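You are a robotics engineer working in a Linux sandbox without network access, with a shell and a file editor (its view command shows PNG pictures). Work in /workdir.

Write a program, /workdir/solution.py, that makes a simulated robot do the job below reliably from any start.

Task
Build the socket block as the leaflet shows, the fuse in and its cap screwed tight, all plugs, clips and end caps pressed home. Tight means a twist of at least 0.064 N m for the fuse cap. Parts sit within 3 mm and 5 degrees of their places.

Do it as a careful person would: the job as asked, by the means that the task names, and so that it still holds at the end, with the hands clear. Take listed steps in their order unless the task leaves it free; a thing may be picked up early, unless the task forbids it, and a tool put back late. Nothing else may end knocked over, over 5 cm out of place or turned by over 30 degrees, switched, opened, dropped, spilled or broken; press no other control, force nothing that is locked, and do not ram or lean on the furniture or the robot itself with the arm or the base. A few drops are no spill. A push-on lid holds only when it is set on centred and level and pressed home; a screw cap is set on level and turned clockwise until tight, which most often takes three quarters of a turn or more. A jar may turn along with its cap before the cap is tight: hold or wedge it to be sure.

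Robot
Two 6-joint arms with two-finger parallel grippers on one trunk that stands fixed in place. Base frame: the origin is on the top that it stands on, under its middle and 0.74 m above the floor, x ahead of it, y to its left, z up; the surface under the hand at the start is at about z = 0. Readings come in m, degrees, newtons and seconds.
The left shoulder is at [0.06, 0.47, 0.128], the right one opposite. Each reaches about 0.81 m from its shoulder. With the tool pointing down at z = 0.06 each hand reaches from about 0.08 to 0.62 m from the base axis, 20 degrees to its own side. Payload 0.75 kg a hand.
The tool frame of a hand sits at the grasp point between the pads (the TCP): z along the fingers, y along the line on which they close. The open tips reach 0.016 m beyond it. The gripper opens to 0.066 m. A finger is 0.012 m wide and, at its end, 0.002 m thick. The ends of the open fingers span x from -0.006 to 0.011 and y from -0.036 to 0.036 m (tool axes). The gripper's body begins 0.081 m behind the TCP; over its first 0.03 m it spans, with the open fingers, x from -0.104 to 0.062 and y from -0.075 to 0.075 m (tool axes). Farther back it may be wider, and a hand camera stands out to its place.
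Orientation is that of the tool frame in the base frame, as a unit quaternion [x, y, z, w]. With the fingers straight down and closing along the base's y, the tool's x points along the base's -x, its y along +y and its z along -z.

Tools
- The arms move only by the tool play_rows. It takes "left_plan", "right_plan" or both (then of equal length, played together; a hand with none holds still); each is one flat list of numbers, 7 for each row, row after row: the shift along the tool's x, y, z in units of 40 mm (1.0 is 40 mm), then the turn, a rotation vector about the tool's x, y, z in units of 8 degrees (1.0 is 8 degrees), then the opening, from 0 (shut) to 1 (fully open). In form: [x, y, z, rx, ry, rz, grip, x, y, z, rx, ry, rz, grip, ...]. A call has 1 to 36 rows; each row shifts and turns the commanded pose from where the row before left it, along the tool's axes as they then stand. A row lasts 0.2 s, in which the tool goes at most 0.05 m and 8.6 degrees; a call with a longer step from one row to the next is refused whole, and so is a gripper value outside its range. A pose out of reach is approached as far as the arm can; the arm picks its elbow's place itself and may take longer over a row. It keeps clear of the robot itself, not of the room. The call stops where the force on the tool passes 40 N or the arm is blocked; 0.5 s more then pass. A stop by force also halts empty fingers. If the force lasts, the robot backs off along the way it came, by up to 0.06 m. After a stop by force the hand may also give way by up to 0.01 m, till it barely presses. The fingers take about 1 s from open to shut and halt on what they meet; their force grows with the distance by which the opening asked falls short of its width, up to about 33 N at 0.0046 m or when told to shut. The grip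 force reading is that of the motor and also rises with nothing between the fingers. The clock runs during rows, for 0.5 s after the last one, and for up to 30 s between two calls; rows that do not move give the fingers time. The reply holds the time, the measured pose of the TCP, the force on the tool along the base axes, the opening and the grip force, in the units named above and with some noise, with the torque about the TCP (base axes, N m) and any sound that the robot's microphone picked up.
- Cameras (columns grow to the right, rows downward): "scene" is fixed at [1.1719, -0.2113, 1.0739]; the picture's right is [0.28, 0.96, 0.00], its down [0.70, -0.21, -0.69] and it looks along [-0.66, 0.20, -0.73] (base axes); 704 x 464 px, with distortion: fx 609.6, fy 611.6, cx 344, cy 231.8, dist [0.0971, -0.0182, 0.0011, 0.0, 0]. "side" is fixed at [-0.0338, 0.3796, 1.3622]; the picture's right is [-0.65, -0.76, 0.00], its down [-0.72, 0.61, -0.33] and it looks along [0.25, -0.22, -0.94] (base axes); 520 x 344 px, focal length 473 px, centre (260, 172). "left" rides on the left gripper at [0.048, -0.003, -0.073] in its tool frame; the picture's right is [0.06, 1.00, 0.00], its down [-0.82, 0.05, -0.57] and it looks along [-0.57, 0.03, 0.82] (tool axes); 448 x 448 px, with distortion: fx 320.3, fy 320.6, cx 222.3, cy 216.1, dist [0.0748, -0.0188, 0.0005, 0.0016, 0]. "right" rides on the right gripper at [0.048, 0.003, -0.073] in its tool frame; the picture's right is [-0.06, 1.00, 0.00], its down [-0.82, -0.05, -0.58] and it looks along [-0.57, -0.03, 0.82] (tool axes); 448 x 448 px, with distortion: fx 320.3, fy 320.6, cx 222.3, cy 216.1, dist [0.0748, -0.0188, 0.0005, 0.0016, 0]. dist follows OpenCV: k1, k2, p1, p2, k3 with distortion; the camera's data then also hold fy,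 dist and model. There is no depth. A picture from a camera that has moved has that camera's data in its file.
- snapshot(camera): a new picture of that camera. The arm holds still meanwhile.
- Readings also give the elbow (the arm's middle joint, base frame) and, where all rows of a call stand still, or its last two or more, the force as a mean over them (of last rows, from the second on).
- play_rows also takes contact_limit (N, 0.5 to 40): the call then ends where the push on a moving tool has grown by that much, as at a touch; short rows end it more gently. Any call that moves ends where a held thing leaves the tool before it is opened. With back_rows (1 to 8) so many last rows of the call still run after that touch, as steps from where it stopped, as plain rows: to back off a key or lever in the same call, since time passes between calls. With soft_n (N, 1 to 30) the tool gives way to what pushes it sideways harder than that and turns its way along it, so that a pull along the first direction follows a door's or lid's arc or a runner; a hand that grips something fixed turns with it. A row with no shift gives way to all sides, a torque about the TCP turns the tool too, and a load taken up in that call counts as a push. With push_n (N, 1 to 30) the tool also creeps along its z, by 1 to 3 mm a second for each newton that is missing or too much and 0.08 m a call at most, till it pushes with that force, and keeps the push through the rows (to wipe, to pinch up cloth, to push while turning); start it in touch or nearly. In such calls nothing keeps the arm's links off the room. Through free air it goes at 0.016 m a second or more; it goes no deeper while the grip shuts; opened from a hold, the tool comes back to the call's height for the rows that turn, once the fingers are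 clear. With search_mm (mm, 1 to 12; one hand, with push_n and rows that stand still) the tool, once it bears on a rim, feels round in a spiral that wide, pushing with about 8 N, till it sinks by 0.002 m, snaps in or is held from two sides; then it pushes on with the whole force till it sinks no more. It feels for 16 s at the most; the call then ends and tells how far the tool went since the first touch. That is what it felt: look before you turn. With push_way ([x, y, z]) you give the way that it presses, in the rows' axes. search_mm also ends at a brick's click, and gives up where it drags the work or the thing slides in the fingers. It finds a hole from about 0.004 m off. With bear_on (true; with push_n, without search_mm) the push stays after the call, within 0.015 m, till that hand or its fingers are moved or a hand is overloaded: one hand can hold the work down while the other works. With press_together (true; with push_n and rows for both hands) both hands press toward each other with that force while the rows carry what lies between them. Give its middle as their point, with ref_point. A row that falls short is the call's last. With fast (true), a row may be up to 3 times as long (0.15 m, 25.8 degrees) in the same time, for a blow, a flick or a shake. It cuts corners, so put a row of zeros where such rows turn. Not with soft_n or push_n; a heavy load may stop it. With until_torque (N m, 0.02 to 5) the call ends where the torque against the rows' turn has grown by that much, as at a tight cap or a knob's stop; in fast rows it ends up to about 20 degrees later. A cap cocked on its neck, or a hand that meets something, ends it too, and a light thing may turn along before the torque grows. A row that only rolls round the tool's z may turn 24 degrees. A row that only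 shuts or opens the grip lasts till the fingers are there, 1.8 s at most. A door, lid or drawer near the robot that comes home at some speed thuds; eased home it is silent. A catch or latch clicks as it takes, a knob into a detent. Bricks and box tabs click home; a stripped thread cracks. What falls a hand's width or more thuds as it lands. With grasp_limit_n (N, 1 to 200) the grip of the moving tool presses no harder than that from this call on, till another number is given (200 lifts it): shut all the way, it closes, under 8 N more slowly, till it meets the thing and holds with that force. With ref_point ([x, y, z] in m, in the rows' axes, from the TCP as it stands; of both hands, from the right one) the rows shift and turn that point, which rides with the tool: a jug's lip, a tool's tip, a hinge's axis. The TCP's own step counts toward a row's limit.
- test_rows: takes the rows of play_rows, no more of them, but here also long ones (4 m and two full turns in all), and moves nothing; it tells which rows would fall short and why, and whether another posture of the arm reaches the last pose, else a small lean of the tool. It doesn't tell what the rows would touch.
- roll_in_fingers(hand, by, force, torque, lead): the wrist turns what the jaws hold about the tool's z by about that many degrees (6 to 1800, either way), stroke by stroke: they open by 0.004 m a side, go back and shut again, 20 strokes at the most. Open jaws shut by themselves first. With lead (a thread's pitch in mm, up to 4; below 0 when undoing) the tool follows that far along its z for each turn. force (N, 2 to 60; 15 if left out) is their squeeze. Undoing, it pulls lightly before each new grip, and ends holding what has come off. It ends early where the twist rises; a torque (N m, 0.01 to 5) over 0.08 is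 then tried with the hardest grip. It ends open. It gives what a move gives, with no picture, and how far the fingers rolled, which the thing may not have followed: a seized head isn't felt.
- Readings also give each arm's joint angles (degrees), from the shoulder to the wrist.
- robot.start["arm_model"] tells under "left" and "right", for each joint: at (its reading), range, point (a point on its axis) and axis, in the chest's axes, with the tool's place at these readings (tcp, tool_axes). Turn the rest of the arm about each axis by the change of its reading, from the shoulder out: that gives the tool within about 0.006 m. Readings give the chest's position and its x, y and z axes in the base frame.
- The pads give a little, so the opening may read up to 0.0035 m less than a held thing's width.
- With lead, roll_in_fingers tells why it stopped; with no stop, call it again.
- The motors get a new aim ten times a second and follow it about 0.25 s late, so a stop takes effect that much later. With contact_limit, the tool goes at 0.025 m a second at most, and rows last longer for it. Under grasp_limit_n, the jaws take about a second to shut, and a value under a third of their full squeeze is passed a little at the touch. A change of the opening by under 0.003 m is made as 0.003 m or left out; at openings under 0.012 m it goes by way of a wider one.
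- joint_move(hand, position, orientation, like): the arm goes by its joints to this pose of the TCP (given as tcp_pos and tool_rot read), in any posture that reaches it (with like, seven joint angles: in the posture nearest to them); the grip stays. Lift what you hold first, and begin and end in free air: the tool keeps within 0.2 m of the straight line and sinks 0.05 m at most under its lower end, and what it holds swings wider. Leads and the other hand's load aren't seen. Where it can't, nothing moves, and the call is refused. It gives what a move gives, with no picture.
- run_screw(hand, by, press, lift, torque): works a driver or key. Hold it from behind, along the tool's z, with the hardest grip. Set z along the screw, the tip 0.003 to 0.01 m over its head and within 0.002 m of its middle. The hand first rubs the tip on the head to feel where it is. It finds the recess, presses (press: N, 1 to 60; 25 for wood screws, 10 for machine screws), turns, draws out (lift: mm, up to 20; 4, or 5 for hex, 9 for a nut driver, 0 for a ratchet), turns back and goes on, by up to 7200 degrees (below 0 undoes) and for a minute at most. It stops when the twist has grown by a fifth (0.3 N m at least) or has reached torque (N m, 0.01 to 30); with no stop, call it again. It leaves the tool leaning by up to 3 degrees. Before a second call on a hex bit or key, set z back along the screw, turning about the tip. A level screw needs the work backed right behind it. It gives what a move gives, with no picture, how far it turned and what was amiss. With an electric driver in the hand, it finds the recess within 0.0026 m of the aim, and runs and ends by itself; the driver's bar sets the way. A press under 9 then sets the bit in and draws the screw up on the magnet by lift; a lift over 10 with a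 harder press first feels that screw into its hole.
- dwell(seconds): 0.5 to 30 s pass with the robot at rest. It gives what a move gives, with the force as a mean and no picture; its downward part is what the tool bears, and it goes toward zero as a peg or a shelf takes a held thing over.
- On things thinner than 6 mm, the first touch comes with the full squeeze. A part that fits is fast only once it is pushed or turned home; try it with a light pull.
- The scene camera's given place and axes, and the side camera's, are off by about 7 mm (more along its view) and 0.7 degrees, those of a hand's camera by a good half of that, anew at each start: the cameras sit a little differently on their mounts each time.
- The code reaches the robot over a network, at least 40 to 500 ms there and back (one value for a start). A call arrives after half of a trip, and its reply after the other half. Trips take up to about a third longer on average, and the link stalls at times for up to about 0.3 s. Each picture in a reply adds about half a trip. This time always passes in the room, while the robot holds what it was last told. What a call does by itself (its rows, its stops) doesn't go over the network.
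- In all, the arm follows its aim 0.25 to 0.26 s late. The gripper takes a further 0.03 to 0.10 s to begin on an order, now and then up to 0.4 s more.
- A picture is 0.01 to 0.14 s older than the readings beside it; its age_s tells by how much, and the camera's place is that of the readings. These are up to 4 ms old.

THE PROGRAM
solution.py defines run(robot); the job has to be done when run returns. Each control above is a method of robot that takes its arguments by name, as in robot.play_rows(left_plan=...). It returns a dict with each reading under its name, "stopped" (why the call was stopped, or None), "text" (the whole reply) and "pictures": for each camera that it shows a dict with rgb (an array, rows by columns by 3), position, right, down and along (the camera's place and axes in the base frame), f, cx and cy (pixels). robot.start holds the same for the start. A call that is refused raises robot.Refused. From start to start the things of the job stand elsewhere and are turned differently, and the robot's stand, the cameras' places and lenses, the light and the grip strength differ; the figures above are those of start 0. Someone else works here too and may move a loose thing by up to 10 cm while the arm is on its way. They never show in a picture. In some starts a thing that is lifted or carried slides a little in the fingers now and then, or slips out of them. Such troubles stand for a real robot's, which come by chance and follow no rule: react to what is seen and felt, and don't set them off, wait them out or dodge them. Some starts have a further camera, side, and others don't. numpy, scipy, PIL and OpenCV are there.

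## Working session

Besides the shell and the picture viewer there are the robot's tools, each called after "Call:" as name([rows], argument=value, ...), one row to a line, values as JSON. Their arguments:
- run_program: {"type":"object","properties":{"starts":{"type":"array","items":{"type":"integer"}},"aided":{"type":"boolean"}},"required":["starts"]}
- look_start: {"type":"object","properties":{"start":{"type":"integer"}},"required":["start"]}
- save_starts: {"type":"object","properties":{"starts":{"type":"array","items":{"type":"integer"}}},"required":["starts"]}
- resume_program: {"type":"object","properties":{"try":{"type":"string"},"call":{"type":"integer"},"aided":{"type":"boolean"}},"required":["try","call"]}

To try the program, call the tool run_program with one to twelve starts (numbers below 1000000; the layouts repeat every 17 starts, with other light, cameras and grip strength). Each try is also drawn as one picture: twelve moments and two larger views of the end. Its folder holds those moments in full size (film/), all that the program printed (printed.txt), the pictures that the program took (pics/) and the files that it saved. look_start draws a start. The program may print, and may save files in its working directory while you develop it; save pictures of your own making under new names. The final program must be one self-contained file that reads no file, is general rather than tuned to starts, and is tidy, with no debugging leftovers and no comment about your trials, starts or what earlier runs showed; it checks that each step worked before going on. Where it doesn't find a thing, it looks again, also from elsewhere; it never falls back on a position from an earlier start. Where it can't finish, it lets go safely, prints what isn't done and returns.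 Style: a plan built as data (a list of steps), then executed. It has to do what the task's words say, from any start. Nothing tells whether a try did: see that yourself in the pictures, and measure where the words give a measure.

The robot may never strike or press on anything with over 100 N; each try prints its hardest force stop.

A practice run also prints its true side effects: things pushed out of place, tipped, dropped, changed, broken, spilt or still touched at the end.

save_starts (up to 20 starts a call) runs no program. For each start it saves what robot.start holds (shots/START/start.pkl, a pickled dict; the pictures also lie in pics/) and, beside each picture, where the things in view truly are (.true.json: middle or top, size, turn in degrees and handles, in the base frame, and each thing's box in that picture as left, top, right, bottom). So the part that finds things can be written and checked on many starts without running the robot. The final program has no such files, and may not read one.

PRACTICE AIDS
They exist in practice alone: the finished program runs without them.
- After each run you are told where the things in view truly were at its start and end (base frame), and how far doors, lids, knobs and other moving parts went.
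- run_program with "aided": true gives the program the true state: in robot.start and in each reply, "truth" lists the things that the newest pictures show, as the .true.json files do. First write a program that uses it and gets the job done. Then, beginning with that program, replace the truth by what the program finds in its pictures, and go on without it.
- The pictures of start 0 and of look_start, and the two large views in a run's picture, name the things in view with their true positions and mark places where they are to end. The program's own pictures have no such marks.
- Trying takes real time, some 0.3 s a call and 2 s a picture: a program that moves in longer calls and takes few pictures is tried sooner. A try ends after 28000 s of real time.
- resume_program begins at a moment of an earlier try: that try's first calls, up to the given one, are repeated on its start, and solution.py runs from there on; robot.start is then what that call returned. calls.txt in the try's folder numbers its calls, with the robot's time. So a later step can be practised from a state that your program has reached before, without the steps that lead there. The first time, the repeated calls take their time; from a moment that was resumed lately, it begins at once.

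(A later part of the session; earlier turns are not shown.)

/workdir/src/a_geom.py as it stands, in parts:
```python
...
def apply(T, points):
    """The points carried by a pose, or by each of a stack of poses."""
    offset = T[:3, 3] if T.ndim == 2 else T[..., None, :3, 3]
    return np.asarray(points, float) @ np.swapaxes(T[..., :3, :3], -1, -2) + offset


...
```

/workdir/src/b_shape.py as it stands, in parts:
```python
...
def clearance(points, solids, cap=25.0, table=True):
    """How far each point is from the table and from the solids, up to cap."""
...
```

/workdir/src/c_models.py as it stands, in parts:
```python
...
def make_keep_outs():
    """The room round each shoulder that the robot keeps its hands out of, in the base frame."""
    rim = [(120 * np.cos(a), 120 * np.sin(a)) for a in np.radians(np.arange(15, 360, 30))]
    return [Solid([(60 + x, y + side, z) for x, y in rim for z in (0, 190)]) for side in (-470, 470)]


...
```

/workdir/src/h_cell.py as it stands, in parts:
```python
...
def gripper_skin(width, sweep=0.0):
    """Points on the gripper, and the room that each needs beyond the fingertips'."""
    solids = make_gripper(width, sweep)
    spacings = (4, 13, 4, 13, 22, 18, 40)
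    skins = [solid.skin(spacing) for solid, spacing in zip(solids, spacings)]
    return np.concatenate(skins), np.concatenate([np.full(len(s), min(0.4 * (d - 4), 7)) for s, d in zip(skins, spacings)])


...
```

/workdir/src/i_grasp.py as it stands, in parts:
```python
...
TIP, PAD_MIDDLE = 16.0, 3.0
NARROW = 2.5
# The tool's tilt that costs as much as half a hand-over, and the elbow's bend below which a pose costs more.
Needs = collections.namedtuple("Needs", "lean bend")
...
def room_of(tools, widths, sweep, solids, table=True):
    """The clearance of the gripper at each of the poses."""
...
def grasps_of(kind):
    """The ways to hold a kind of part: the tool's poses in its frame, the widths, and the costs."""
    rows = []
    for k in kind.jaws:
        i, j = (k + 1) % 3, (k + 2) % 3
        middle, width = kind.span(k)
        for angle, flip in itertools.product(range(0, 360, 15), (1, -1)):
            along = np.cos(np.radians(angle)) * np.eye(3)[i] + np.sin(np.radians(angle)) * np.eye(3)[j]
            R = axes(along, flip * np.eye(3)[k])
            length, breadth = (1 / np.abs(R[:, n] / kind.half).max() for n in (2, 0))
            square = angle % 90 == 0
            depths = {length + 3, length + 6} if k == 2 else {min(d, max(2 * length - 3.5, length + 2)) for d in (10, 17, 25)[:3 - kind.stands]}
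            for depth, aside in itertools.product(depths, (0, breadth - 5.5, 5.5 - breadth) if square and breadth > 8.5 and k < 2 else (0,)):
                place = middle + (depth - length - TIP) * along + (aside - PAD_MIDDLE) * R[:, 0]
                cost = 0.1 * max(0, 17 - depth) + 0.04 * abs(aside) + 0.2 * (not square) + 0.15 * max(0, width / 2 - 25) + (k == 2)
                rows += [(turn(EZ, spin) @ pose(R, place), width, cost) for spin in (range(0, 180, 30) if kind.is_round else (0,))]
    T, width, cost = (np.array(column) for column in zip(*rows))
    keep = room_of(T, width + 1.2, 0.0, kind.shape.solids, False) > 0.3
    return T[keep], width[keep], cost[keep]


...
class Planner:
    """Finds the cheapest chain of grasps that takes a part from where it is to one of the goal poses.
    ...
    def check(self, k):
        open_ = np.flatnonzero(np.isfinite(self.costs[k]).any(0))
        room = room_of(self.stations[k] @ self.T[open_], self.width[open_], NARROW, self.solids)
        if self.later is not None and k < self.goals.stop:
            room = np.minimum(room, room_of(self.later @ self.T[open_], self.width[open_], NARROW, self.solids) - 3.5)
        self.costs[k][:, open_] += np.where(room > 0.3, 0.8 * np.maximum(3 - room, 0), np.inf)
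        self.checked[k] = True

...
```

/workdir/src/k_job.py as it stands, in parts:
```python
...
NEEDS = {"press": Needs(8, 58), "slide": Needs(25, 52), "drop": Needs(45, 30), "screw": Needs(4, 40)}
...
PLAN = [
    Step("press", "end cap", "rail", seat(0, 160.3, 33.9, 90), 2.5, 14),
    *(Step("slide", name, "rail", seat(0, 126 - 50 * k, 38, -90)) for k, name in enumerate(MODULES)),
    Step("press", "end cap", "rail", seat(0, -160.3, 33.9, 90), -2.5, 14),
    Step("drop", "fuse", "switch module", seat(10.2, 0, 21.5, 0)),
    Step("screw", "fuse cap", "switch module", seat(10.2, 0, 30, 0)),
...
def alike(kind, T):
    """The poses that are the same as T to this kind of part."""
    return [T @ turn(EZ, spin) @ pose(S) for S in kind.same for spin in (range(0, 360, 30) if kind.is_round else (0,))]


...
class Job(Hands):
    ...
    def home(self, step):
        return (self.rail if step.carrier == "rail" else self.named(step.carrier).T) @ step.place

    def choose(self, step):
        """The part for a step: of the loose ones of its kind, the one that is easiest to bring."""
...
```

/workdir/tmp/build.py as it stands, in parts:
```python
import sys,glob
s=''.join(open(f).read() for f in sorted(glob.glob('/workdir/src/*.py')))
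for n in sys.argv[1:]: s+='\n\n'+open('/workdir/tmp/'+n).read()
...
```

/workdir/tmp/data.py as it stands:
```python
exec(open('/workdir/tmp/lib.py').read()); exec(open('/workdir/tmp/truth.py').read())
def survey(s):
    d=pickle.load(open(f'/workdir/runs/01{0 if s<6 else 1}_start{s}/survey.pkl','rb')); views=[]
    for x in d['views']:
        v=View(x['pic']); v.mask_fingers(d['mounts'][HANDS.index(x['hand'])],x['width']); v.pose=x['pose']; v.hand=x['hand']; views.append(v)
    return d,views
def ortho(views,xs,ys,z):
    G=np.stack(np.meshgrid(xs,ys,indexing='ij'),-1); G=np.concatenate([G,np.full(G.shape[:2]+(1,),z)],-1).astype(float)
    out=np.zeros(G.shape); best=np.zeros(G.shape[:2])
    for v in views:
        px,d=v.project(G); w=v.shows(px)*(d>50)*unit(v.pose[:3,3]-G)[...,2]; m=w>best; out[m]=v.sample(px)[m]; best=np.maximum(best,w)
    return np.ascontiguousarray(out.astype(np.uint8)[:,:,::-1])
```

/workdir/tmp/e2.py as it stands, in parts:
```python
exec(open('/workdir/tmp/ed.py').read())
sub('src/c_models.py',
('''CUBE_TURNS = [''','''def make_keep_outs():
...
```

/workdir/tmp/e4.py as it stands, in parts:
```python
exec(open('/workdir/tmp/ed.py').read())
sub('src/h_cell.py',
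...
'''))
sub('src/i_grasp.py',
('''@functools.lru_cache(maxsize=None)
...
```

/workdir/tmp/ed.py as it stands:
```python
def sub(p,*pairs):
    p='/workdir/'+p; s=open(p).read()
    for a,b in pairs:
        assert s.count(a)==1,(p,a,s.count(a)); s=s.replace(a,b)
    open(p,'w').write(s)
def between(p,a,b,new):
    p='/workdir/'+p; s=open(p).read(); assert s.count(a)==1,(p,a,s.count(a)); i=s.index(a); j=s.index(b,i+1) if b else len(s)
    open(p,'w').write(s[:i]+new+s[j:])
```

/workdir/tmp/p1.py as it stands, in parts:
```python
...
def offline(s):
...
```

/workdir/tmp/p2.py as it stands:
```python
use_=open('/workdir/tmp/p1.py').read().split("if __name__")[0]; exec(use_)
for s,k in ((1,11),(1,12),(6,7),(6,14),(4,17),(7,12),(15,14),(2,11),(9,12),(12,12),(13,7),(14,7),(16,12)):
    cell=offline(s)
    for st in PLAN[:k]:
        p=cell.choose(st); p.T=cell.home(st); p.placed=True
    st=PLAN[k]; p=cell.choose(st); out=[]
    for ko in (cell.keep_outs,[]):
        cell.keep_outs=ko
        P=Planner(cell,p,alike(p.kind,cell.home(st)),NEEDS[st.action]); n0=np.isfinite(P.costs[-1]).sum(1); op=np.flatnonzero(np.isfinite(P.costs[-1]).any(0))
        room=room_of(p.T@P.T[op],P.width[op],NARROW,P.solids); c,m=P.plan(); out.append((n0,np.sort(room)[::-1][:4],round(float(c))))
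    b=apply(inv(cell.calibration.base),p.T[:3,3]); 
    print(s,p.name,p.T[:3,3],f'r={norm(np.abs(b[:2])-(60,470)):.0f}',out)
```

```bash
cd /workdir; export OMP_NUM_THREADS=1; sed -i 's/round(float(c))/float(c)/' tmp/p2.py; time python3 tmp/p2.py; cat tmp/x_r.py
```

```text
1 clip [-134.85 -420.21    9.  ] r=143 [(array([ 0, 41]), array([ -6.16,  -7.04, -27.01, -27.78]), inf), (array([ 0, 41]), array([ 5.  ,  3.  , -1.39, -2.92]), 14.34121036529541)]
1 outlet tester [-41.79 312.09  26.1 ] r=226 [(array([40,  0]), array([ 0.21, -1.  , -1.33, -1.53]), inf), (array([40,  0]), array([0.21, 0.09, 0.05, 0.02]), inf)]
6 end cap [-140.14  264.36    9.01] r=163 [(array([45,  0]), array([ -6.72,  -7.45, -12.71, -16.29]), inf), (array([45,  0]), array([5., 5., 5., 5.]), 10.143678665161133)]
6 phone charger [ 68.88 363.43  25.63] r=316 [(array([46,  0]), array([-2.34, -2.35, -2.46, -2.56]), inf), (array([46,  0]), array([-2.34, -2.35, -2.46, -2.56]), inf)]
4 teal stick [  -2.4  -431.56   16.83] r=233 [(array([ 0, 59]), array([-17.36, -18.53, -18.65, -18.72]), inf), (array([ 0, 59]), array([5., 5., 5., 5.]), 12.559096336364746)]
7 outlet tester [-170.19  271.86   16.1 ] r=208 [(array([29,  0]), array([ -6.38,  -6.38,  -6.39, -21.02]), inf), (array([29,  0]), array([5., 5., 5., 5.]), 7.363494873046875)]
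15 phone charger [ 42.37 314.14  24.81] r=301 [(array([44,  0]), array([-0.87, -0.91, -1.13, -1.23]), inf), (array([44,  0]), array([-0.87, -0.91, -1.13, -1.23]), inf)]
2 clip [-130.1  -428.47    8.99] r=152 [(array([ 0, 41]), array([ -3.8 ,  -6.71, -13.84, -20.87]), inf), (array([ 0, 41]), array([5.  , 4.82, 3.49, 3.49]), 11.887879371643066)]
9 outlet tester [-174.84  265.17   16.13] r=166 [(array([32,  0]), array([ -5.26, -10.21, -13.5 , -13.58]), inf), (array([32,  0]), array([5., 5., 5., 5.]), 7.395796775817871)]
12 outlet tester [-136.88  337.04   18.38] r=169 [(array([32,  0]), array([ -6.37,  -7.94,  -8.91, -10.8 ]), inf), (array([32,  0]), array([5., 5., 5., 5.]), 7.979150295257568)]
13 end cap [-100.18  255.92   21.18] r=204 [(array([51,  0]), array([ 0.21, -2.69, -3.37, -5.55]), inf), (array([51,  0]), array([ 1.16,  0.25,  0.21, -0.76]), 10.018068313598633)]
14 end cap [-89.02 315.11  19.02] r=192 [(array([57,  0]), array([-3.13, -4.85, -4.96, -5.17]), inf), (array([57,  0]), array([5., 5., 5., 5.]), 9.979028701782227)]
16 outlet tester [-73.02 311.15  26.11] r=195 [(array([38,  0]), array([-1.08, -1.64, -1.67, -3.  ]), inf), (array([38,  0]), array([-0.25, -0.99, -0.99, -0.99]), inf)]
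@guarded
def run(robot):
    s=robot.start
    chain=Chain(s['arm_model']['left'],pose(np.array(s['chest axes'],float).T,1000*np.array(s['chest position'],float)))
    T0=read_pose(s,'left'); first=True
    for lean in (-45,-30,-15,0,15,30):
      for yaw in (0,90,-90,170):
        out=[]
        for z in (16,40,73,110,160):
            W=shift(*chain.shoulder[:2])@turn(EZ,-45)
            poses=[W@shift(r,0,z)@turn(EY,lean)@pose(DOWN)@turn(EZ,yaw) for r in range(260,59,-6)]
            mid=W@shift(280,0,150)@pose(DOWN)@turn(EZ,yaw/2)
            rows=[];last=T0
            for T in [mid]+poses:
                l=inv(last)@T; rows+=[*l[:3,3]/40,*logv(l)/8,1.0]; last=T
            r=robot.test_rows(left_plan=[float(v) for v in rows])
            key=[k for k in r if 'short' in k]
            if key and first: log(r['text'][:1500]); first=False
            out.append(str(r[key[0]])[:60] if key else 'ok')
        log(lean,yaw,out)
real	0m46.850s
user	0m46.185s
sys	0m0.648s
```

```bash
cd /workdir; grep -n "phone charger" runs/021_start6/log.txt | cut -c1-220 | head -30; cat tmp/p1a.txt tmp/p1b.txt | cut -c1-330; ls old; cat tmp/truth.py; grep -c . tmp/all.txt
```

```text
12:[47] found phone charger [ 69.29 363.68  24.81]
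0 11s endc=11:L_R>! swim=3:R!15 whio=4:L_R! greo=1:R! redo=4:L_R! cham=1:R! datm=4:L_R! endc=18:L>_L>! fusf=9:R>! fusc=8:R>! clic=8:R>! clic=15:R_L>! outt=8:L!15 plut=9:L_R>! phoc=10:L>!b49 purs=0:R! pins=0:R! teas=12:R_L>! whis=0:R!
1 9s endc=11:L_R>! swim=3:R!15 whio=4:L_R! greo=1:R! redo=5:L_R! cham=4:R_R! datm=4:L_R! endc=16:L>_L>! fusf=9:R>! fusc=4:R_L! clic=13:R_R>! clic=inf: outt=inf: plut=9:L_R>! phoc=10:L_R>!b47 purs=0:R! pins=0:R! teas=16:R>>! whis=0:R!
2 9s endc=12:L_R>! swim=4:L_R! whio=4:L_R! greo=1:R! redo=1:R! cham=1:R! datm=4:L_R! endc=11:L>! fusf=9:R>! fusc=7:R>! clic=11:R>! clic=inf: outt=7:L_R>! plut=9:L_R>! phoc=11:L_R>!b50 purs=0:R! pins=0:R! teas=14:R>>! whis=0:R!
3 8s endc=11:L_R>! swim=4:R!15 whio=4:L_R! greo=2:R! redo=4:L_R! cham=1:R! datm=4:L_R! endc=10:L>! fusf=9:R>! fusc=4:R_L! clic=14:R_R>! clic=15:R_L>! outt=0:L! plut=8:L_R>! phoc=9:L_R>! purs=0:R! pins=0:R! teas=11:R_L>! whis=0:R!
4 12s endc=11:L_R>! swim=1:R! whio=4:L_R! greo=1:R! redo=5:L_R! cham=1:R! datm=4:L_R! endc=16:L_L>! fusf=9:R>! fusc=10:R>! clic=23:R>_R>! clic=inf: outt=7:L_R>! plut=8:L>!b50 phoc=8:L>! purs=0:R! pins=0:R! teas=inf: whis=0:R!
5 9s endc=11:L_R>! swim=3:R!15 whio=4:L_R! greo=1:R! redo=5:L_R! cham=1:R! datm=4:L_R! endc=16:L_L>! fusf=9:R>! fusc=7:R>! clic=14:R_R>! clic=inf: outt=7:L_R>! plut=10:L_R>! phoc=8:L_R>! purs=0:R! pins=0:R! teas=11:R_L>! whis=0:R!
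6 14s endc=11:L_R>! swim=5:L_R! whio=4:L_R! greo=3:R!15 redo=4:L_R! cham=1:R! datm=4:L_R! endc=inf: fusf=9:R>! fusc=7:R>! clic=9:R>! clic=23:R_R>!b45 outt=7:L_R>! plut=9:L_R>! phoc=inf: purs=8:R!15 pins=2:R!b48 teas=12:R_L>! whis=0:R!
7 9s endc=0:L! swim=2:R! whio=4:L_R! greo=1:R! redo=5:L_R! cham=1:R! datm=4:L_R! endc=10:L>! fusf=9:R>! fusc=8:R>! clic=9:R>! clic=12:R_L>! outt=inf: plut=9:L>!b47 phoc=4:L>! purs=0:R! pins=0:R! teas=0:R! whis=0:R!
8 11s endc=11:L_R>! swim=2:R! whio=4:L_R! greo=1:R! redo=5:L_R! cham=1:R! datm=4:L_R! endc=8:L>! fusf=9:R>! fusc=8:R>! clic=9:R>! clic=inf: outt=10:L_R>! plut=8:L>! phoc=5:L>! purs=0:R! pins=0:R! teas=12:R>>! whis=0:R!
9 12s endc=11:L_R>! swim=2:R!15 whio=4:L_R! greo=1:R! redo=4:L_R! cham=1:R! datm=4:L_R! endc=12:L>! fusf=9:R>! fusc=8:R>! clic=8:R>! clic=19:R>>! outt=inf: plut=9:L_R>! phoc=9:L_R>! purs=0:R! pins=0:R! teas=11:R_L>! whis=0:R!
10 9s endc=0:L! swim=5:R_R! whio=4:L_R! greo=2:R! redo=4:L_R! cham=1:R! datm=4:L_R! endc=9:L>! fusf=9:R>! fusc=4:R_L! clic=9:R>! clic=12:R_L>! outt=10:L_R>! plut=9:L_R>! phoc=9:L_R>! purs=0:R! pins=0:R! teas=13:R_L>! whis=0:R!
11 8s endc=0:L! swim=1:R! whio=4:L_R! greo=1:R! redo=4:L_R! cham=1:R! datm=4:L_R! endc=10:L>! fusf=9:R>! fusc=4:R_L! clic=13:R_R>! clic=inf: outt=10:L_R>! plut=9:L_R>! phoc=12:L_R>!b49 purs=0:R! pins=0:R! teas=13:R>>! whis=0:R!
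12 8s endc=11:L_R>! swim=6:R_R! whio=4:L_R! greo=1:R! redo=4:L_R! cham=1:R! datm=4:L_R! endc=9:L>! fusf=9:R>! fusc=9:R>! clic=13:R_R>! clic=inf: outt=inf: plut=9:L_R>! phoc=10:L_R>!b48 purs=0:R! pins=0:R! teas=14:R>>! whis=0:R!
13 8s endc=11:L_R>! swim=5:L_R! whio=4:L_R! greo=3:R!15 redo=4:L_R! cham=1:R! datm=4:L_R! endc=inf: fusf=9:R>! fusc=4:R_L! clic=10:R>! clic=18:R_R>!b44 outt=16:L>>! plut=9:L_R>! phoc=8:L_R>! purs=8:R!15 pins=2:R!b49 teas=13:R_L>! whis=0:R!
14 9s endc=12:L_R>! swim=3:R!15 whio=4:L_R! greo=1:R! redo=4:L_R! cham=1:R! datm=4:L_R! endc=inf: fusf=9:R>! fusc=4:R_L! clic=8:R>! clic=13:R_L>! outt=inf: plut=9:L_R>! phoc=9:L_R>! purs=0:R! pins=0:R! teas=13:R_L>! whis=0:R!
15 10s endc=11:L_R>! swim=3:R!15 whio=4:L_R! greo=1:R! redo=5:L_R! cham=1:R! datm=4:L_R! endc=11:L>! fusf=9:R>! fusc=4:R_L! clic=9:R>! clic=13:R_L>! outt=1:L! plut=9:L_R>! phoc=inf: purs=0:R! pins=0:R! teas=14:R>>! whis=0:R!
16 10s endc=12:L>>! swim=3:R!15 whio=4:L_R! greo=1:R! redo=4:L_R! cham=1:R! datm=4:L_R! endc=9:L>! fusf=9:R>! fusc=9:R>! clic=8:R>! clic=15:R_L>! outt=inf: plut=0:L! phoc=9:L_R>! purs=0:R! pins=0:R! teas=19:R>_L>! whis=0:R!
src1
import re
SHIFT={4:-50,7:-50,8:-50,6:50,13:50}
TRUTH={}
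for l in open('/workdir/tmp/all.txt'):
    if l.startswith('---'): s=int(l.split()[-1]); TRUTH[s]=[]; continue
    m=re.match(r'\s+(.*?)\s+\[(.*?)\] \[(.*?)\] yaw (\S+) tilt (\S+) \[(.*?)\]',l)
    if m:
        c=np.array(eval(m[2]))*1000-(315,35+SHIFT.get(s,0),0); TRUTH[s].append((m[1],c,float(m[4]),float(m[5])))
289
```

```bash
cd /workdir; export OMP_NUM_THREADS=1; cat > tmp/p3.py <<'EOF'
use_=open('/workdir/tmp/p1.py').read().split("if __name__")[0]; exec(use_)
for s,k in ((1,12),(6,14),(15,14),(13,7),(16,12)):
    cell=offline(s)
    for st in PLAN[:k]:
        p=cell.choose(st); p.T=cell.home(st); p.placed=True
    st=PLAN[k]; p=cell.choose(st); out=[]
    cell.keep_outs=[]
    print(s,p.name); print(p.T[:3].round(2))
    P=Planner(cell,p,alike(p.kind,cell.home(st)),NEEDS[st.action]); op=np.flatnonzero(np.isfinite(P.costs[-1]).any(0))
    for sw in (2.5,1.5):
        room=room_of(p.T@P.T[op],P.width[op],sw,P.solids)
        for i in np.argsort(-room)[:4]:
            G=P.T[op[i]]; W=p.T@G
            pts=apply(W,gripper_skin(float(P.width[op[i]]),sw)[0]); c=clearance(pts,P.solids)-gripper_skin(float(P.width[op[i]]),sw)[1]
            print('   ',sw,round(room[i],2),'z',W[:3,2].round(2),'y',W[:3,1].round(2),'tip',apply(W,(3,0,16)).round(1),'worst',pts[c.argmin()].round(1))
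EOF
python3 tmp/p3.py
```

```text
1 outlet tester
[[  0.22  -0.    -0.98 -41.79]
 [ -0.98  -0.    -0.22 312.09]
 [ -0.     1.    -0.    26.1 ]]
    2.5 0.21 z [ 0.  0. -1.] y [-0.22  0.98  0.  ] tip [-26.7 315.5  32.2] worst [-36.8 336.4  32.2]
    2.5 0.09 z [ 0.  0. -1.] y [ 0.22 -0.98 -0.  ] tip [-56.9 308.7  32.2] worst [-56.7 331.9  32.2]
    2.5 0.05 z [ 0.  0. -1.] y [-0.22  0.98  0.  ] tip [-56.9 308.7  32.2] worst [-56.5 332.   32.2]
    2.5 0.02 z [ 0.  0. -1.] y [ 0.22 -0.98 -0.  ] tip [-26.7 315.5  32.2] worst [-37.  336.3  32.2]
    1.5 1.07 z [ 0.  0. -1.] y [ 0.22 -0.98 -0.  ] tip [-56.9 308.7  32.2] worst [-56.5 330.9  32.2]
    1.5 1.02 z [ 0.  0. -1.] y [-0.22  0.98  0.  ] tip [-56.9 308.7  32.2] worst [-56.3 331.   32.2]
    1.5 0.43 z [ 0.  0. -1.] y [-0.22  0.98  0.  ] tip [-26.7 315.5  32.2] worst [-36.6 335.4  32.2]
    1.5 0.24 z [ 0.  0. -1.] y [ 0.22 -0.98 -0.  ] tip [-26.7 315.5  32.2] worst [-36.8 335.4  32.2]
6 phone charger
[[ -1.     0.05   0.04  68.88]
 [  0.05   0.02   1.   363.43]
 [  0.05   1.    -0.03  25.63]]
    2.5 -2.34 z [-0.05 -0.02 -1.  ] y [ 1.   -0.05 -0.05] tip [ 68.6 350.3  30.8] worst [ 89.3 354.6  29.6]
    2.5 -2.35 z [-0.05 -0.02 -1.  ] y [-1.    0.05  0.05] tip [ 68.6 350.3  30.8] worst [ 89.3 354.8  29.6]
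    2.5 -2.46 z [-0.01  0.69 -0.72] y [-1.    0.05  0.05] tip [ 69.  355.9  33.5] worst [ 90.5 348.3  30.7]
    2.5 -2.56 z [-0.02  0.48 -0.88] y [-1.    0.05  0.05] tip [ 69.1 360.   31.9] worst [ 89.6 358.5  30.5]
    1.5 -1.34 z [-0.05 -0.02 -1.  ] y [ 1.   -0.05 -0.05] tip [ 68.6 350.3  30.8] worst [ 88.3 354.7  29.6]
    1.5 -1.35 z [-0.05 -0.02 -1.  ] y [-1.    0.05  0.05] tip [ 68.6 350.3  30.8] worst [ 88.3 354.9  29.6]
    1.5 -1.92 z [-0.05 -0.02 -1.  ] y [ 1.   -0.05 -0.05] tip [ 69.1 363.5  30.4] worst [ 88.9 368.   29.3]
    1.5 -1.93 z [-0.05 -0.02 -1.  ] y [-1.    0.05  0.05] tip [ 69.1 363.5  30.4] worst [ 88.9 368.2  29.3]
15 phone charger
[[ -0.19  -0.     0.98  42.37]
 [  0.98  -0.     0.19 314.14]
 [  0.     1.     0.    24.81]]
    2.5 -0.87 z [ 0.  0. -1.] y [ 0.19 -0.98 -0.  ] tip [ 29.3 311.6  29.6] worst [ 30.6 332.9  29.6]
    2.5 -0.91 z [ 0.  0. -1.] y [-0.19  0.98  0.  ] tip [ 29.3 311.6  29.6] worst [ 30.8 332.9  29.6]
    2.5 -1.13 z [-0.69 -0.13 -0.71] y [ 0.19 -0.98 -0.  ] tip [ 50.  315.6  32.5] worst [ 46.7 335.   32.1]
    2.5 -1.23 z [ 0.69  0.13 -0.71] y [-0.19  0.98  0.  ] tip [ 34.8 312.7  32.5] worst [ 25.5 333.3  32. ]
    1.5 -0.25 z [ 0.  0. -1.] y [-0.19  0.98  0.  ] tip [ 29.3 311.6  29.6] worst [ 26.6 332.5  32.9]
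    1.5 -0.25 z [ 0.  0. -1.] y [ 0.19 -0.98 -0.  ] tip [ 29.3 311.6  29.6] worst [ 25.9 332.3  32.9]
    1.5 -0.62 z [ 0.69  0.13 -0.71] y [-0.19  0.98  0.  ] tip [ 34.8 312.7  32.5] worst [ 21.4 332.9  32.6]
    1.5 -0.69 z [ 0.69  0.13 -0.71] y [ 0.19 -0.98 -0.  ] tip [ 34.8 312.7  32.5] worst [ 20.4 332.7  31.6]
13 end cap
[[  -0.15   -0.15   -0.98 -100.18]
 [   0.01    0.99   -0.16  255.92]
 [   0.99   -0.04   -0.15   21.18]]
    2.5 1.16 z [ 0.15 -0.01 -0.99] y [0.98 0.16 0.15] tip [-96.4 256.4  18.7] worst [-78.3 264.7  21.4]
    2.5 0.25 z [ 0.11  0.24 -0.96] y [-0.98 -0.16 -0.15] tip [-96.5 257.2  18.8] worst [-76.6 255.2  20.5]
    2.5 0.21 z [ 0.11  0.24 -0.96] y [0.98 0.16 0.15] tip [-96.5 257.2  18.8] worst [-76.6 255.   20.4]
    2.5 -0.76 z [ 0.05  0.48 -0.87] y [-0.98 -0.16 -0.15] tip [-96.6 257.9  19.1] worst [-76.6 256.4  19.4]
    1.5 1.16 z [ 0.15 -0.01 -0.99] y [0.98 0.16 0.15] tip [-96.4 256.4  18.7] worst [-78.3 264.7  21.4]
    1.5 0.25 z [ 0.11  0.24 -0.96] y [-0.98 -0.16 -0.15] tip [-96.5 257.2  18.8] worst [-76.6 255.2  20.5]
    1.5 0.21 z [ 0.11  0.24 -0.96] y [0.98 0.16 0.15] tip [-96.5 257.2  18.8] worst [-76.6 255.   20.4]
    1.5 -0.76 z [ 0.05  0.48 -0.87] y [-0.98 -0.16 -0.15] tip [-96.6 257.9  19.1] worst [-76.6 256.4  19.4]
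16 outlet tester
[[ -0.01   0.    -1.   -73.02]
 [ -1.    -0.     0.01 311.15]
 [ -0.     1.     0.    26.11]]
    2.5 -0.25 z [-0.  0. -1.] y [0.01 1.   0.  ] tip [-88.5 311.3  32.2] worst [-82.7 333.9  32.2]
    2.5 -0.99 z [-0.  0. -1.] y [0.01 1.   0.  ] tip [-73.  311.2  32.2] worst [-67.2 333.7  32.2]
    2.5 -0.99 z [-0.  0. -1.] y [-0.01 -1.   -0.  ] tip [-57.5 311.   32.2] worst [-51.9 333.5  32.2]
    2.5 -0.99 z [-0.  0. -1.] y [0.01 1.   0.  ] tip [-57.5 311.   32.2] worst [-51.7 333.5  32.2]
    1.5 -0.24 z [-0.  0. -1.] y [0.01 1.   0.  ] tip [-88.5 311.3  32.2] worst [-82.8 332.9  32.2]
    1.5 -0.63 z [-0.  0. -1.] y [0.01 1.   0.  ] tip [-57.5 311.   32.2] worst [-62.6 332.6  32.2]
    1.5 -0.63 z [-0.  0. -1.] y [-0.01 -1.   -0.  ] tip [-57.5 311.   32.2] worst [-62.8 332.6  32.2]
    1.5 -0.68 z [-0.5   0.01 -0.87] y [-0.01 -1.   -0.  ] tip [-68.7 311.1  33.5] worst [-66.5 332.7  32.4]
```

```bash
cd /workdir; export OMP_NUM_THREADS=1; cat tmp/ed.py; python3 - <<'EOF'
exec(open('/workdir/tmp/ed.py').read())
sub('c_models.py','rim = [(120 * np.cos(a), 120 * np.sin(a))','rim = [(87 * np.cos(a), 87 * np.sin(a))')
sub('i_grasp.py','''            for depth, aside in itertools.product(depths, (0, breadth''','''            depths |= {SHALLOW} if square and k < 2 and length > 12 else set()
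            for depth, aside in itertools.product(depths, (0, breadth''')
sub('i_grasp.py','''+ 0.15 * max(0, width / 2 - 25) + (k == 2)
''','''+ 0.15 * max(0, width / 2 - 25)
                cost += (k == 2) + 3 * (depth == SHALLOW and length > 12)
''')
sub('i_grasp.py','NARROW = 2.5\n','NARROW, SHALLOW = 2.5, 6.5\n')
sub('i_grasp.py','np.where(room > 0.3, 0.8 * np.maximum(3 - room, 0), np.inf)','np.select([room > 0.3, room > -1.5], [0.8 * np.maximum(3 - room, 0), 10 - 4 * room], np.inf)')
EOF
(python3 tmp/p1.py 0 1 2 3 4 5 6 7 8 > tmp/p1a.txt &  python3 tmp/p1.py 9 10 11 12 13 14 15 16 > tmp/p1b.txt; wait); cat tmp/p1a.txt tmp/p1b.txt
```

```text
def sub(p,*pairs):
    p='/workdir/'+p; s=open(p).read()
    for a,b in pairs:
        assert s.count(a)==1,(p,a,s.count(a)); s=s.replace(a,b)
    open(p,'w').write(s)
def between(p,a,b,new):
    p='/workdir/'+p; s=open(p).read(); assert s.count(a)==1,(p,a,s.count(a)); i=s.index(a); j=s.index(b,i+1) if b else len(s)
    open(p,'w').write(s[:i]+new+s[j:])
0 12s endc=11:L_R>! swim=3:R!15 whio=4:L_R! greo=1:R! redo=4:L_R! cham=1:R! datm=4:L_R! endc=18:L>_L>! fusf=9:R>! fusc=8:R>! clic=8:R>! clic=15:R_L>! outt=8:L!15 plut=9:L_R>! phoc=10:L>!b49 purs=0:R! pins=0:R! teas=12:R_L>! whis=0:R!
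1 9s endc=11:L_R>! swim=3:R!15 whio=4:L_R! greo=1:R! redo=5:L_R! cham=4:R_R! datm=4:L_R! endc=16:L>_L>! fusf=9:R>! fusc=4:R_L! clic=13:R_R>! clic=inf: outt=inf: plut=9:L_R>! phoc=10:L_R>!b47 purs=0:R! pins=0:R! teas=16:R>>! whis=0:R!
2 10s endc=12:L_R>! swim=4:L_R! whio=4:L_R! greo=1:R! redo=1:R! cham=1:R! datm=4:L_R! endc=11:L>! fusf=9:R>! fusc=7:R>! clic=11:R>! clic=inf: outt=7:L_R>! plut=9:L_R>! phoc=11:L_R>!b50 purs=0:R! pins=0:R! teas=14:R>>! whis=0:R!
3 9s endc=11:L_R>! swim=4:R!15 whio=4:L_R! greo=2:R! redo=4:L_R! cham=1:R! datm=4:L_R! endc=10:L>! fusf=9:R>! fusc=4:R_L! clic=14:R_R>! clic=15:R_L>! outt=0:L! plut=8:L_R>! phoc=9:L_R>! purs=0:R! pins=0:R! teas=11:R_L>! whis=0:R!
4 12s endc=11:L_R>! swim=1:R! whio=4:L_R! greo=1:R! redo=5:L_R! cham=1:R! datm=4:L_R! endc=16:L_L>! fusf=9:R>! fusc=10:R>! clic=23:R>_R>! clic=inf: outt=7:L_R>! plut=8:L>!b50 phoc=8:L>! purs=0:R! pins=0:R! teas=inf: whis=0:R!
5 10s endc=11:L_R>! swim=3:R!15 whio=4:L_R! greo=1:R! redo=5:L_R! cham=1:R! datm=4:L_R! endc=16:L_L>! fusf=9:R>! fusc=7:R>! clic=14:R_R>! clic=inf: outt=7:L_R>! plut=10:L_R>! phoc=8:L_R>! purs=0:R! pins=0:R! teas=11:R_L>! whis=0:R!
6 14s endc=11:L_R>! swim=5:L_R! whio=4:L_R! greo=3:R!15 redo=4:L_R! cham=1:R! datm=4:L_R! endc=inf: fusf=9:R>! fusc=7:R>! clic=9:R>! clic=23:R_R>!b45 outt=7:L_R>! plut=9:L_R>! phoc=inf: purs=8:R!15 pins=2:R!b48 teas=12:R_L>! whis=0:R!
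7 9s endc=0:L! swim=2:R! whio=4:L_R! greo=1:R! redo=5:L_R! cham=1:R! datm=4:L_R! endc=10:L>! fusf=9:R>! fusc=8:R>! clic=9:R>! clic=12:R_L>! outt=inf: plut=9:L>!b47 phoc=4:L>! purs=0:R! pins=0:R! teas=0:R! whis=0:R!
8 9s endc=11:L_R>! swim=2:R! whio=4:L_R! greo=1:R! redo=5:L_R! cham=1:R! datm=4:L_R! endc=8:L>! fusf=9:R>! fusc=8:R>! clic=9:R>! clic=inf: outt=10:L_R>! plut=8:L>! phoc=5:L>! purs=0:R! pins=0:R! teas=12:R>>! whis=0:R!
9 13s endc=11:L_R>! swim=2:R!15 whio=4:L_R! greo=1:R! redo=4:L_R! cham=1:R! datm=4:L_R! endc=12:L>! fusf=9:R>! fusc=8:R>! clic=8:R>! clic=19:R>>! outt=inf: plut=9:L_R>! phoc=9:L_R>! purs=0:R! pins=0:R! teas=11:R_L>! whis=0:R!
10 9s endc=0:L! swim=5:R_R! whio=4:L_R! greo=2:R! redo=4:L_R! cham=1:R! datm=4:L_R! endc=9:L>! fusf=9:R>! fusc=4:R_L! clic=9:R>! clic=12:R_L>! outt=10:L_R>! plut=9:L_R>! phoc=9:L_R>! purs=0:R! pins=0:R! teas=13:R_L>! whis=0:R!
11 9s endc=0:L! swim=1:R! whio=4:L_R! greo=1:R! redo=4:L_R! cham=1:R! datm=4:L_R! endc=10:L>! fusf=9:R>! fusc=4:R_L! clic=13:R_R>! clic=inf: outt=10:L_R>! plut=9:L_R>! phoc=12:L_R>!b49 purs=0:R! pins=0:R! teas=13:R>>! whis=0:R!
12 9s endc=11:L_R>! swim=6:R_R! whio=4:L_R! greo=1:R! redo=4:L_R! cham=1:R! datm=4:L_R! endc=9:L>! fusf=9:R>! fusc=9:R>! clic=13:R_R>! clic=inf: outt=inf: plut=9:L_R>! phoc=10:L_R>!b48 purs=0:R! pins=0:R! teas=14:R>>! whis=0:R!
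13 9s endc=11:L_R>! swim=5:L_R! whio=4:L_R! greo=3:R!15 redo=4:L_R! cham=1:R! datm=4:L_R! endc=inf: fusf=9:R>! fusc=4:R_L! clic=10:R>! clic=18:R_R>!b44 outt=16:L>>! plut=9:L_R>! phoc=8:L_R>! purs=8:R!15 pins=2:R!b49 teas=13:R_L>! whis=0:R!
14 9s endc=12:L_R>! swim=3:R!15 whio=4:L_R! greo=1:R! redo=4:L_R! cham=1:R! datm=4:L_R! endc=inf: fusf=9:R>! fusc=4:R_L! clic=8:R>! clic=13:R_L>! outt=inf: plut=9:L_R>! phoc=9:L_R>! purs=0:R! pins=0:R! teas=13:R_L>! whis=0:R!
15 10s endc=11:L_R>! swim=3:R!15 whio=4:L_R! greo=1:R! redo=5:L_R! cham=1:R! datm=4:L_R! endc=11:L>! fusf=9:R>! fusc=4:R_L! clic=9:R>! clic=13:R_L>! outt=1:L! plut=9:L_R>! phoc=inf: purs=0:R! pins=0:R! teas=14:R>>! whis=0:R!
16 9s endc=12:L>>! swim=3:R!15 whio=4:L_R! greo=1:R! redo=4:L_R! cham=1:R! datm=4:L_R! endc=9:L>! fusf=9:R>! fusc=9:R>! clic=8:R>! clic=15:R_L>! outt=inf: plut=0:L! phoc=9:L_R>! purs=0:R! pins=0:R! teas=19:R>_L>! whis=0:R!Traceback (most recent call last):
  File "<stdin>", line 2, in <module>
  File "<string>", line 2, in sub
FileNotFoundError: [Errno 2] No such file or directory: '/workdir/c_models.py'
```

```bash
cd /workdir; export OMP_NUM_THREADS=1; cat >> tmp/ed.py <<'EOF'
import glob
def rep(a,b):
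    fs=[f for f in glob.glob('/workdir/src/*.py') if a in open(f).read()]
    assert len(fs)==1,(a,fs); sub(fs[0][9:],(a,b))
def span(a,b,new):
    fs=[f for f in glob.glob('/workdir/src/*.py') if a in open(f).read()]
    assert len(fs)==1,(a,fs); between(fs[0][9:],a,b,new)
EOF
python3 - <<'EOF' && (python3 tmp/p1.py 0 1 2 3 4 5 6 7 8 > tmp/p1a.txt &  python3 tmp/p1.py 9 10 11 12 13 14 15 16 > tmp/p1b.txt; wait; cat tmp/p1a.txt tmp/p1b.txt | sed 's/swim.*datm=[^ ]* //; s/purs=0:R! pins=0:R! //; s/whis=0:R!//')
exec(open('/workdir/tmp/ed.py').read())
rep('rim = [(120 * np.cos(a), 120 * np.sin(a))','rim = [(87 * np.cos(a), 87 * np.sin(a))')
rep('''            for depth, aside in itertools.product(depths, (0, breadth''','''            depths |= {SHALLOW} if square and k < 2 and length > 12 else set()
            for depth, aside in itertools.product(depths, (0, breadth''')
rep('''+ 0.15 * max(0, width / 2 - 25) + (k == 2)
''','''+ 0.15 * max(0, width / 2 - 25)
                cost += (k == 2) + 3 * (depth == SHALLOW and length > 12)
''')
rep('NARROW = 2.5\n','NARROW, SHALLOW = 2.5, 6.5\n')
rep('np.where(room > 0.3, 0.8 * np.maximum(3 - room, 0), np.inf)','np.select([room > 0.3, room > -1.5], [0.8 * np.maximum(3 - room, 0), 10 - 4 * room], np.inf)')
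EOF
```

```text
0 12s endc=11:L_R>! endc=14:L_L>! fusf=9:R>! fusc=8:R>! clic=8:R>! clic=12:R_L>! outt=1:L! plut=9:L_R>! phoc=10:L>!b49 teas=12:R_L>! 
1 10s endc=11:L_R>! endc=15:L_L>! fusf=9:R>! fusc=4:R_L! clic=13:R_R>! clic=31:R_L>! outt=16:L_R>! plut=9:L_R>! phoc=10:L_R>!b47 teas=13:R_L>! 
2 11s endc=12:L_R>! endc=9:L>! fusf=9:R>! fusc=7:R>! clic=11:R>! clic=14:R_L>! outt=7:L_R>! plut=9:L_R>! phoc=11:L_R>!b50 teas=14:R>>! 
3 10s endc=11:L_R>! endc=10:L>! fusf=9:R>! fusc=4:R_L! clic=14:R_R>! clic=15:R_L>! outt=0:L! plut=8:L_R>! phoc=9:L_R>! teas=11:R_L>! 
4 12s endc=11:L_R>! endc=14:L_L>! fusf=9:R>! fusc=10:R>! clic=8:R>! clic=19:R>>! outt=7:L_R>! plut=8:L>!b50 phoc=8:L>! teas=13:R>>! 
5 11s endc=11:L_R>! endc=10:L>! fusf=9:R>! fusc=7:R>! clic=14:R_R>! clic=14:R_L>! outt=7:L_R>! plut=10:L_R>! phoc=8:L_R>! teas=11:R_L>! 
6 11s endc=11:L_R>! endc=11:L>! fusf=9:R>! fusc=7:R>! clic=9:R>! clic=15:R>!b45 outt=7:L_R>! plut=9:L_R>! phoc=28:L_R>! purs=8:R!15 pins=2:R!b48 teas=12:R_L>! 
7 9s endc=0:L! endc=10:L>! fusf=9:R>! fusc=8:R>! clic=9:R>! clic=12:R_L>! outt=7:L_R>! plut=9:L>!b47 phoc=4:L>! teas=0:R! 
8 11s endc=11:L_R>! endc=8:L>! fusf=9:R>! fusc=8:R>! clic=9:R>! clic=13:R_L>! outt=8:L_R>! plut=8:L>! phoc=5:L>! teas=12:R>>! 
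9 12s endc=11:L_R>! endc=10:L>! fusf=9:R>! fusc=8:R>! clic=8:R>! clic=17:R_L>! outt=10:L_R>! plut=9:L_R>! phoc=9:L_R>! teas=11:R_L>! 
10 9s endc=0:L! endc=9:L>! fusf=9:R>! fusc=4:R_L! clic=9:R>! clic=12:R_L>! outt=7:L_R>! plut=9:L_R>! phoc=9:L_R>! teas=13:R_L>! 
11 10s endc=0:L! endc=10:L>! fusf=9:R>! fusc=4:R_L! clic=13:R_R>! clic=16:R_L>! outt=8:L_R>! plut=9:L_R>! phoc=12:L_R>!b49 teas=13:R>>! 
12 11s endc=11:L_R>! endc=9:L>! fusf=9:R>! fusc=9:R>! clic=8:R>! clic=13:R_L>! outt=10:L_R>! plut=9:L_R>! phoc=10:L_R>!b48 teas=14:R>>! 
13 9s endc=11:L_R>! endc=10:L>! fusf=9:R>! fusc=4:R_L! clic=10:R>! clic=18:R_R>!b44 outt=9:L_R>! plut=9:L_R>! phoc=8:L_R>! purs=8:R!15 pins=2:R!b49 teas=13:R_L>! 
14 10s endc=11:L_R>! endc=8:L>! fusf=9:R>! fusc=4:R_L! clic=8:R>! clic=13:R_L>! outt=inf: plut=9:L_R>! phoc=9:L_R>! teas=13:R_L>! 
15 10s endc=11:L_R>! endc=11:L>! fusf=9:R>! fusc=4:R_L! clic=9:R>! clic=13:R_L>! outt=0:L! plut=9:L_R>! phoc=25:L>!b47 teas=14:R>>! 
16 10s endc=11:L_R>! endc=9:L>! fusf=9:R>! fusc=9:R>! clic=8:R>! clic=15:R_L>! outt=16:L_R>! plut=0:L! phoc=9:L_R>! teas=19:R>_L>! 
```

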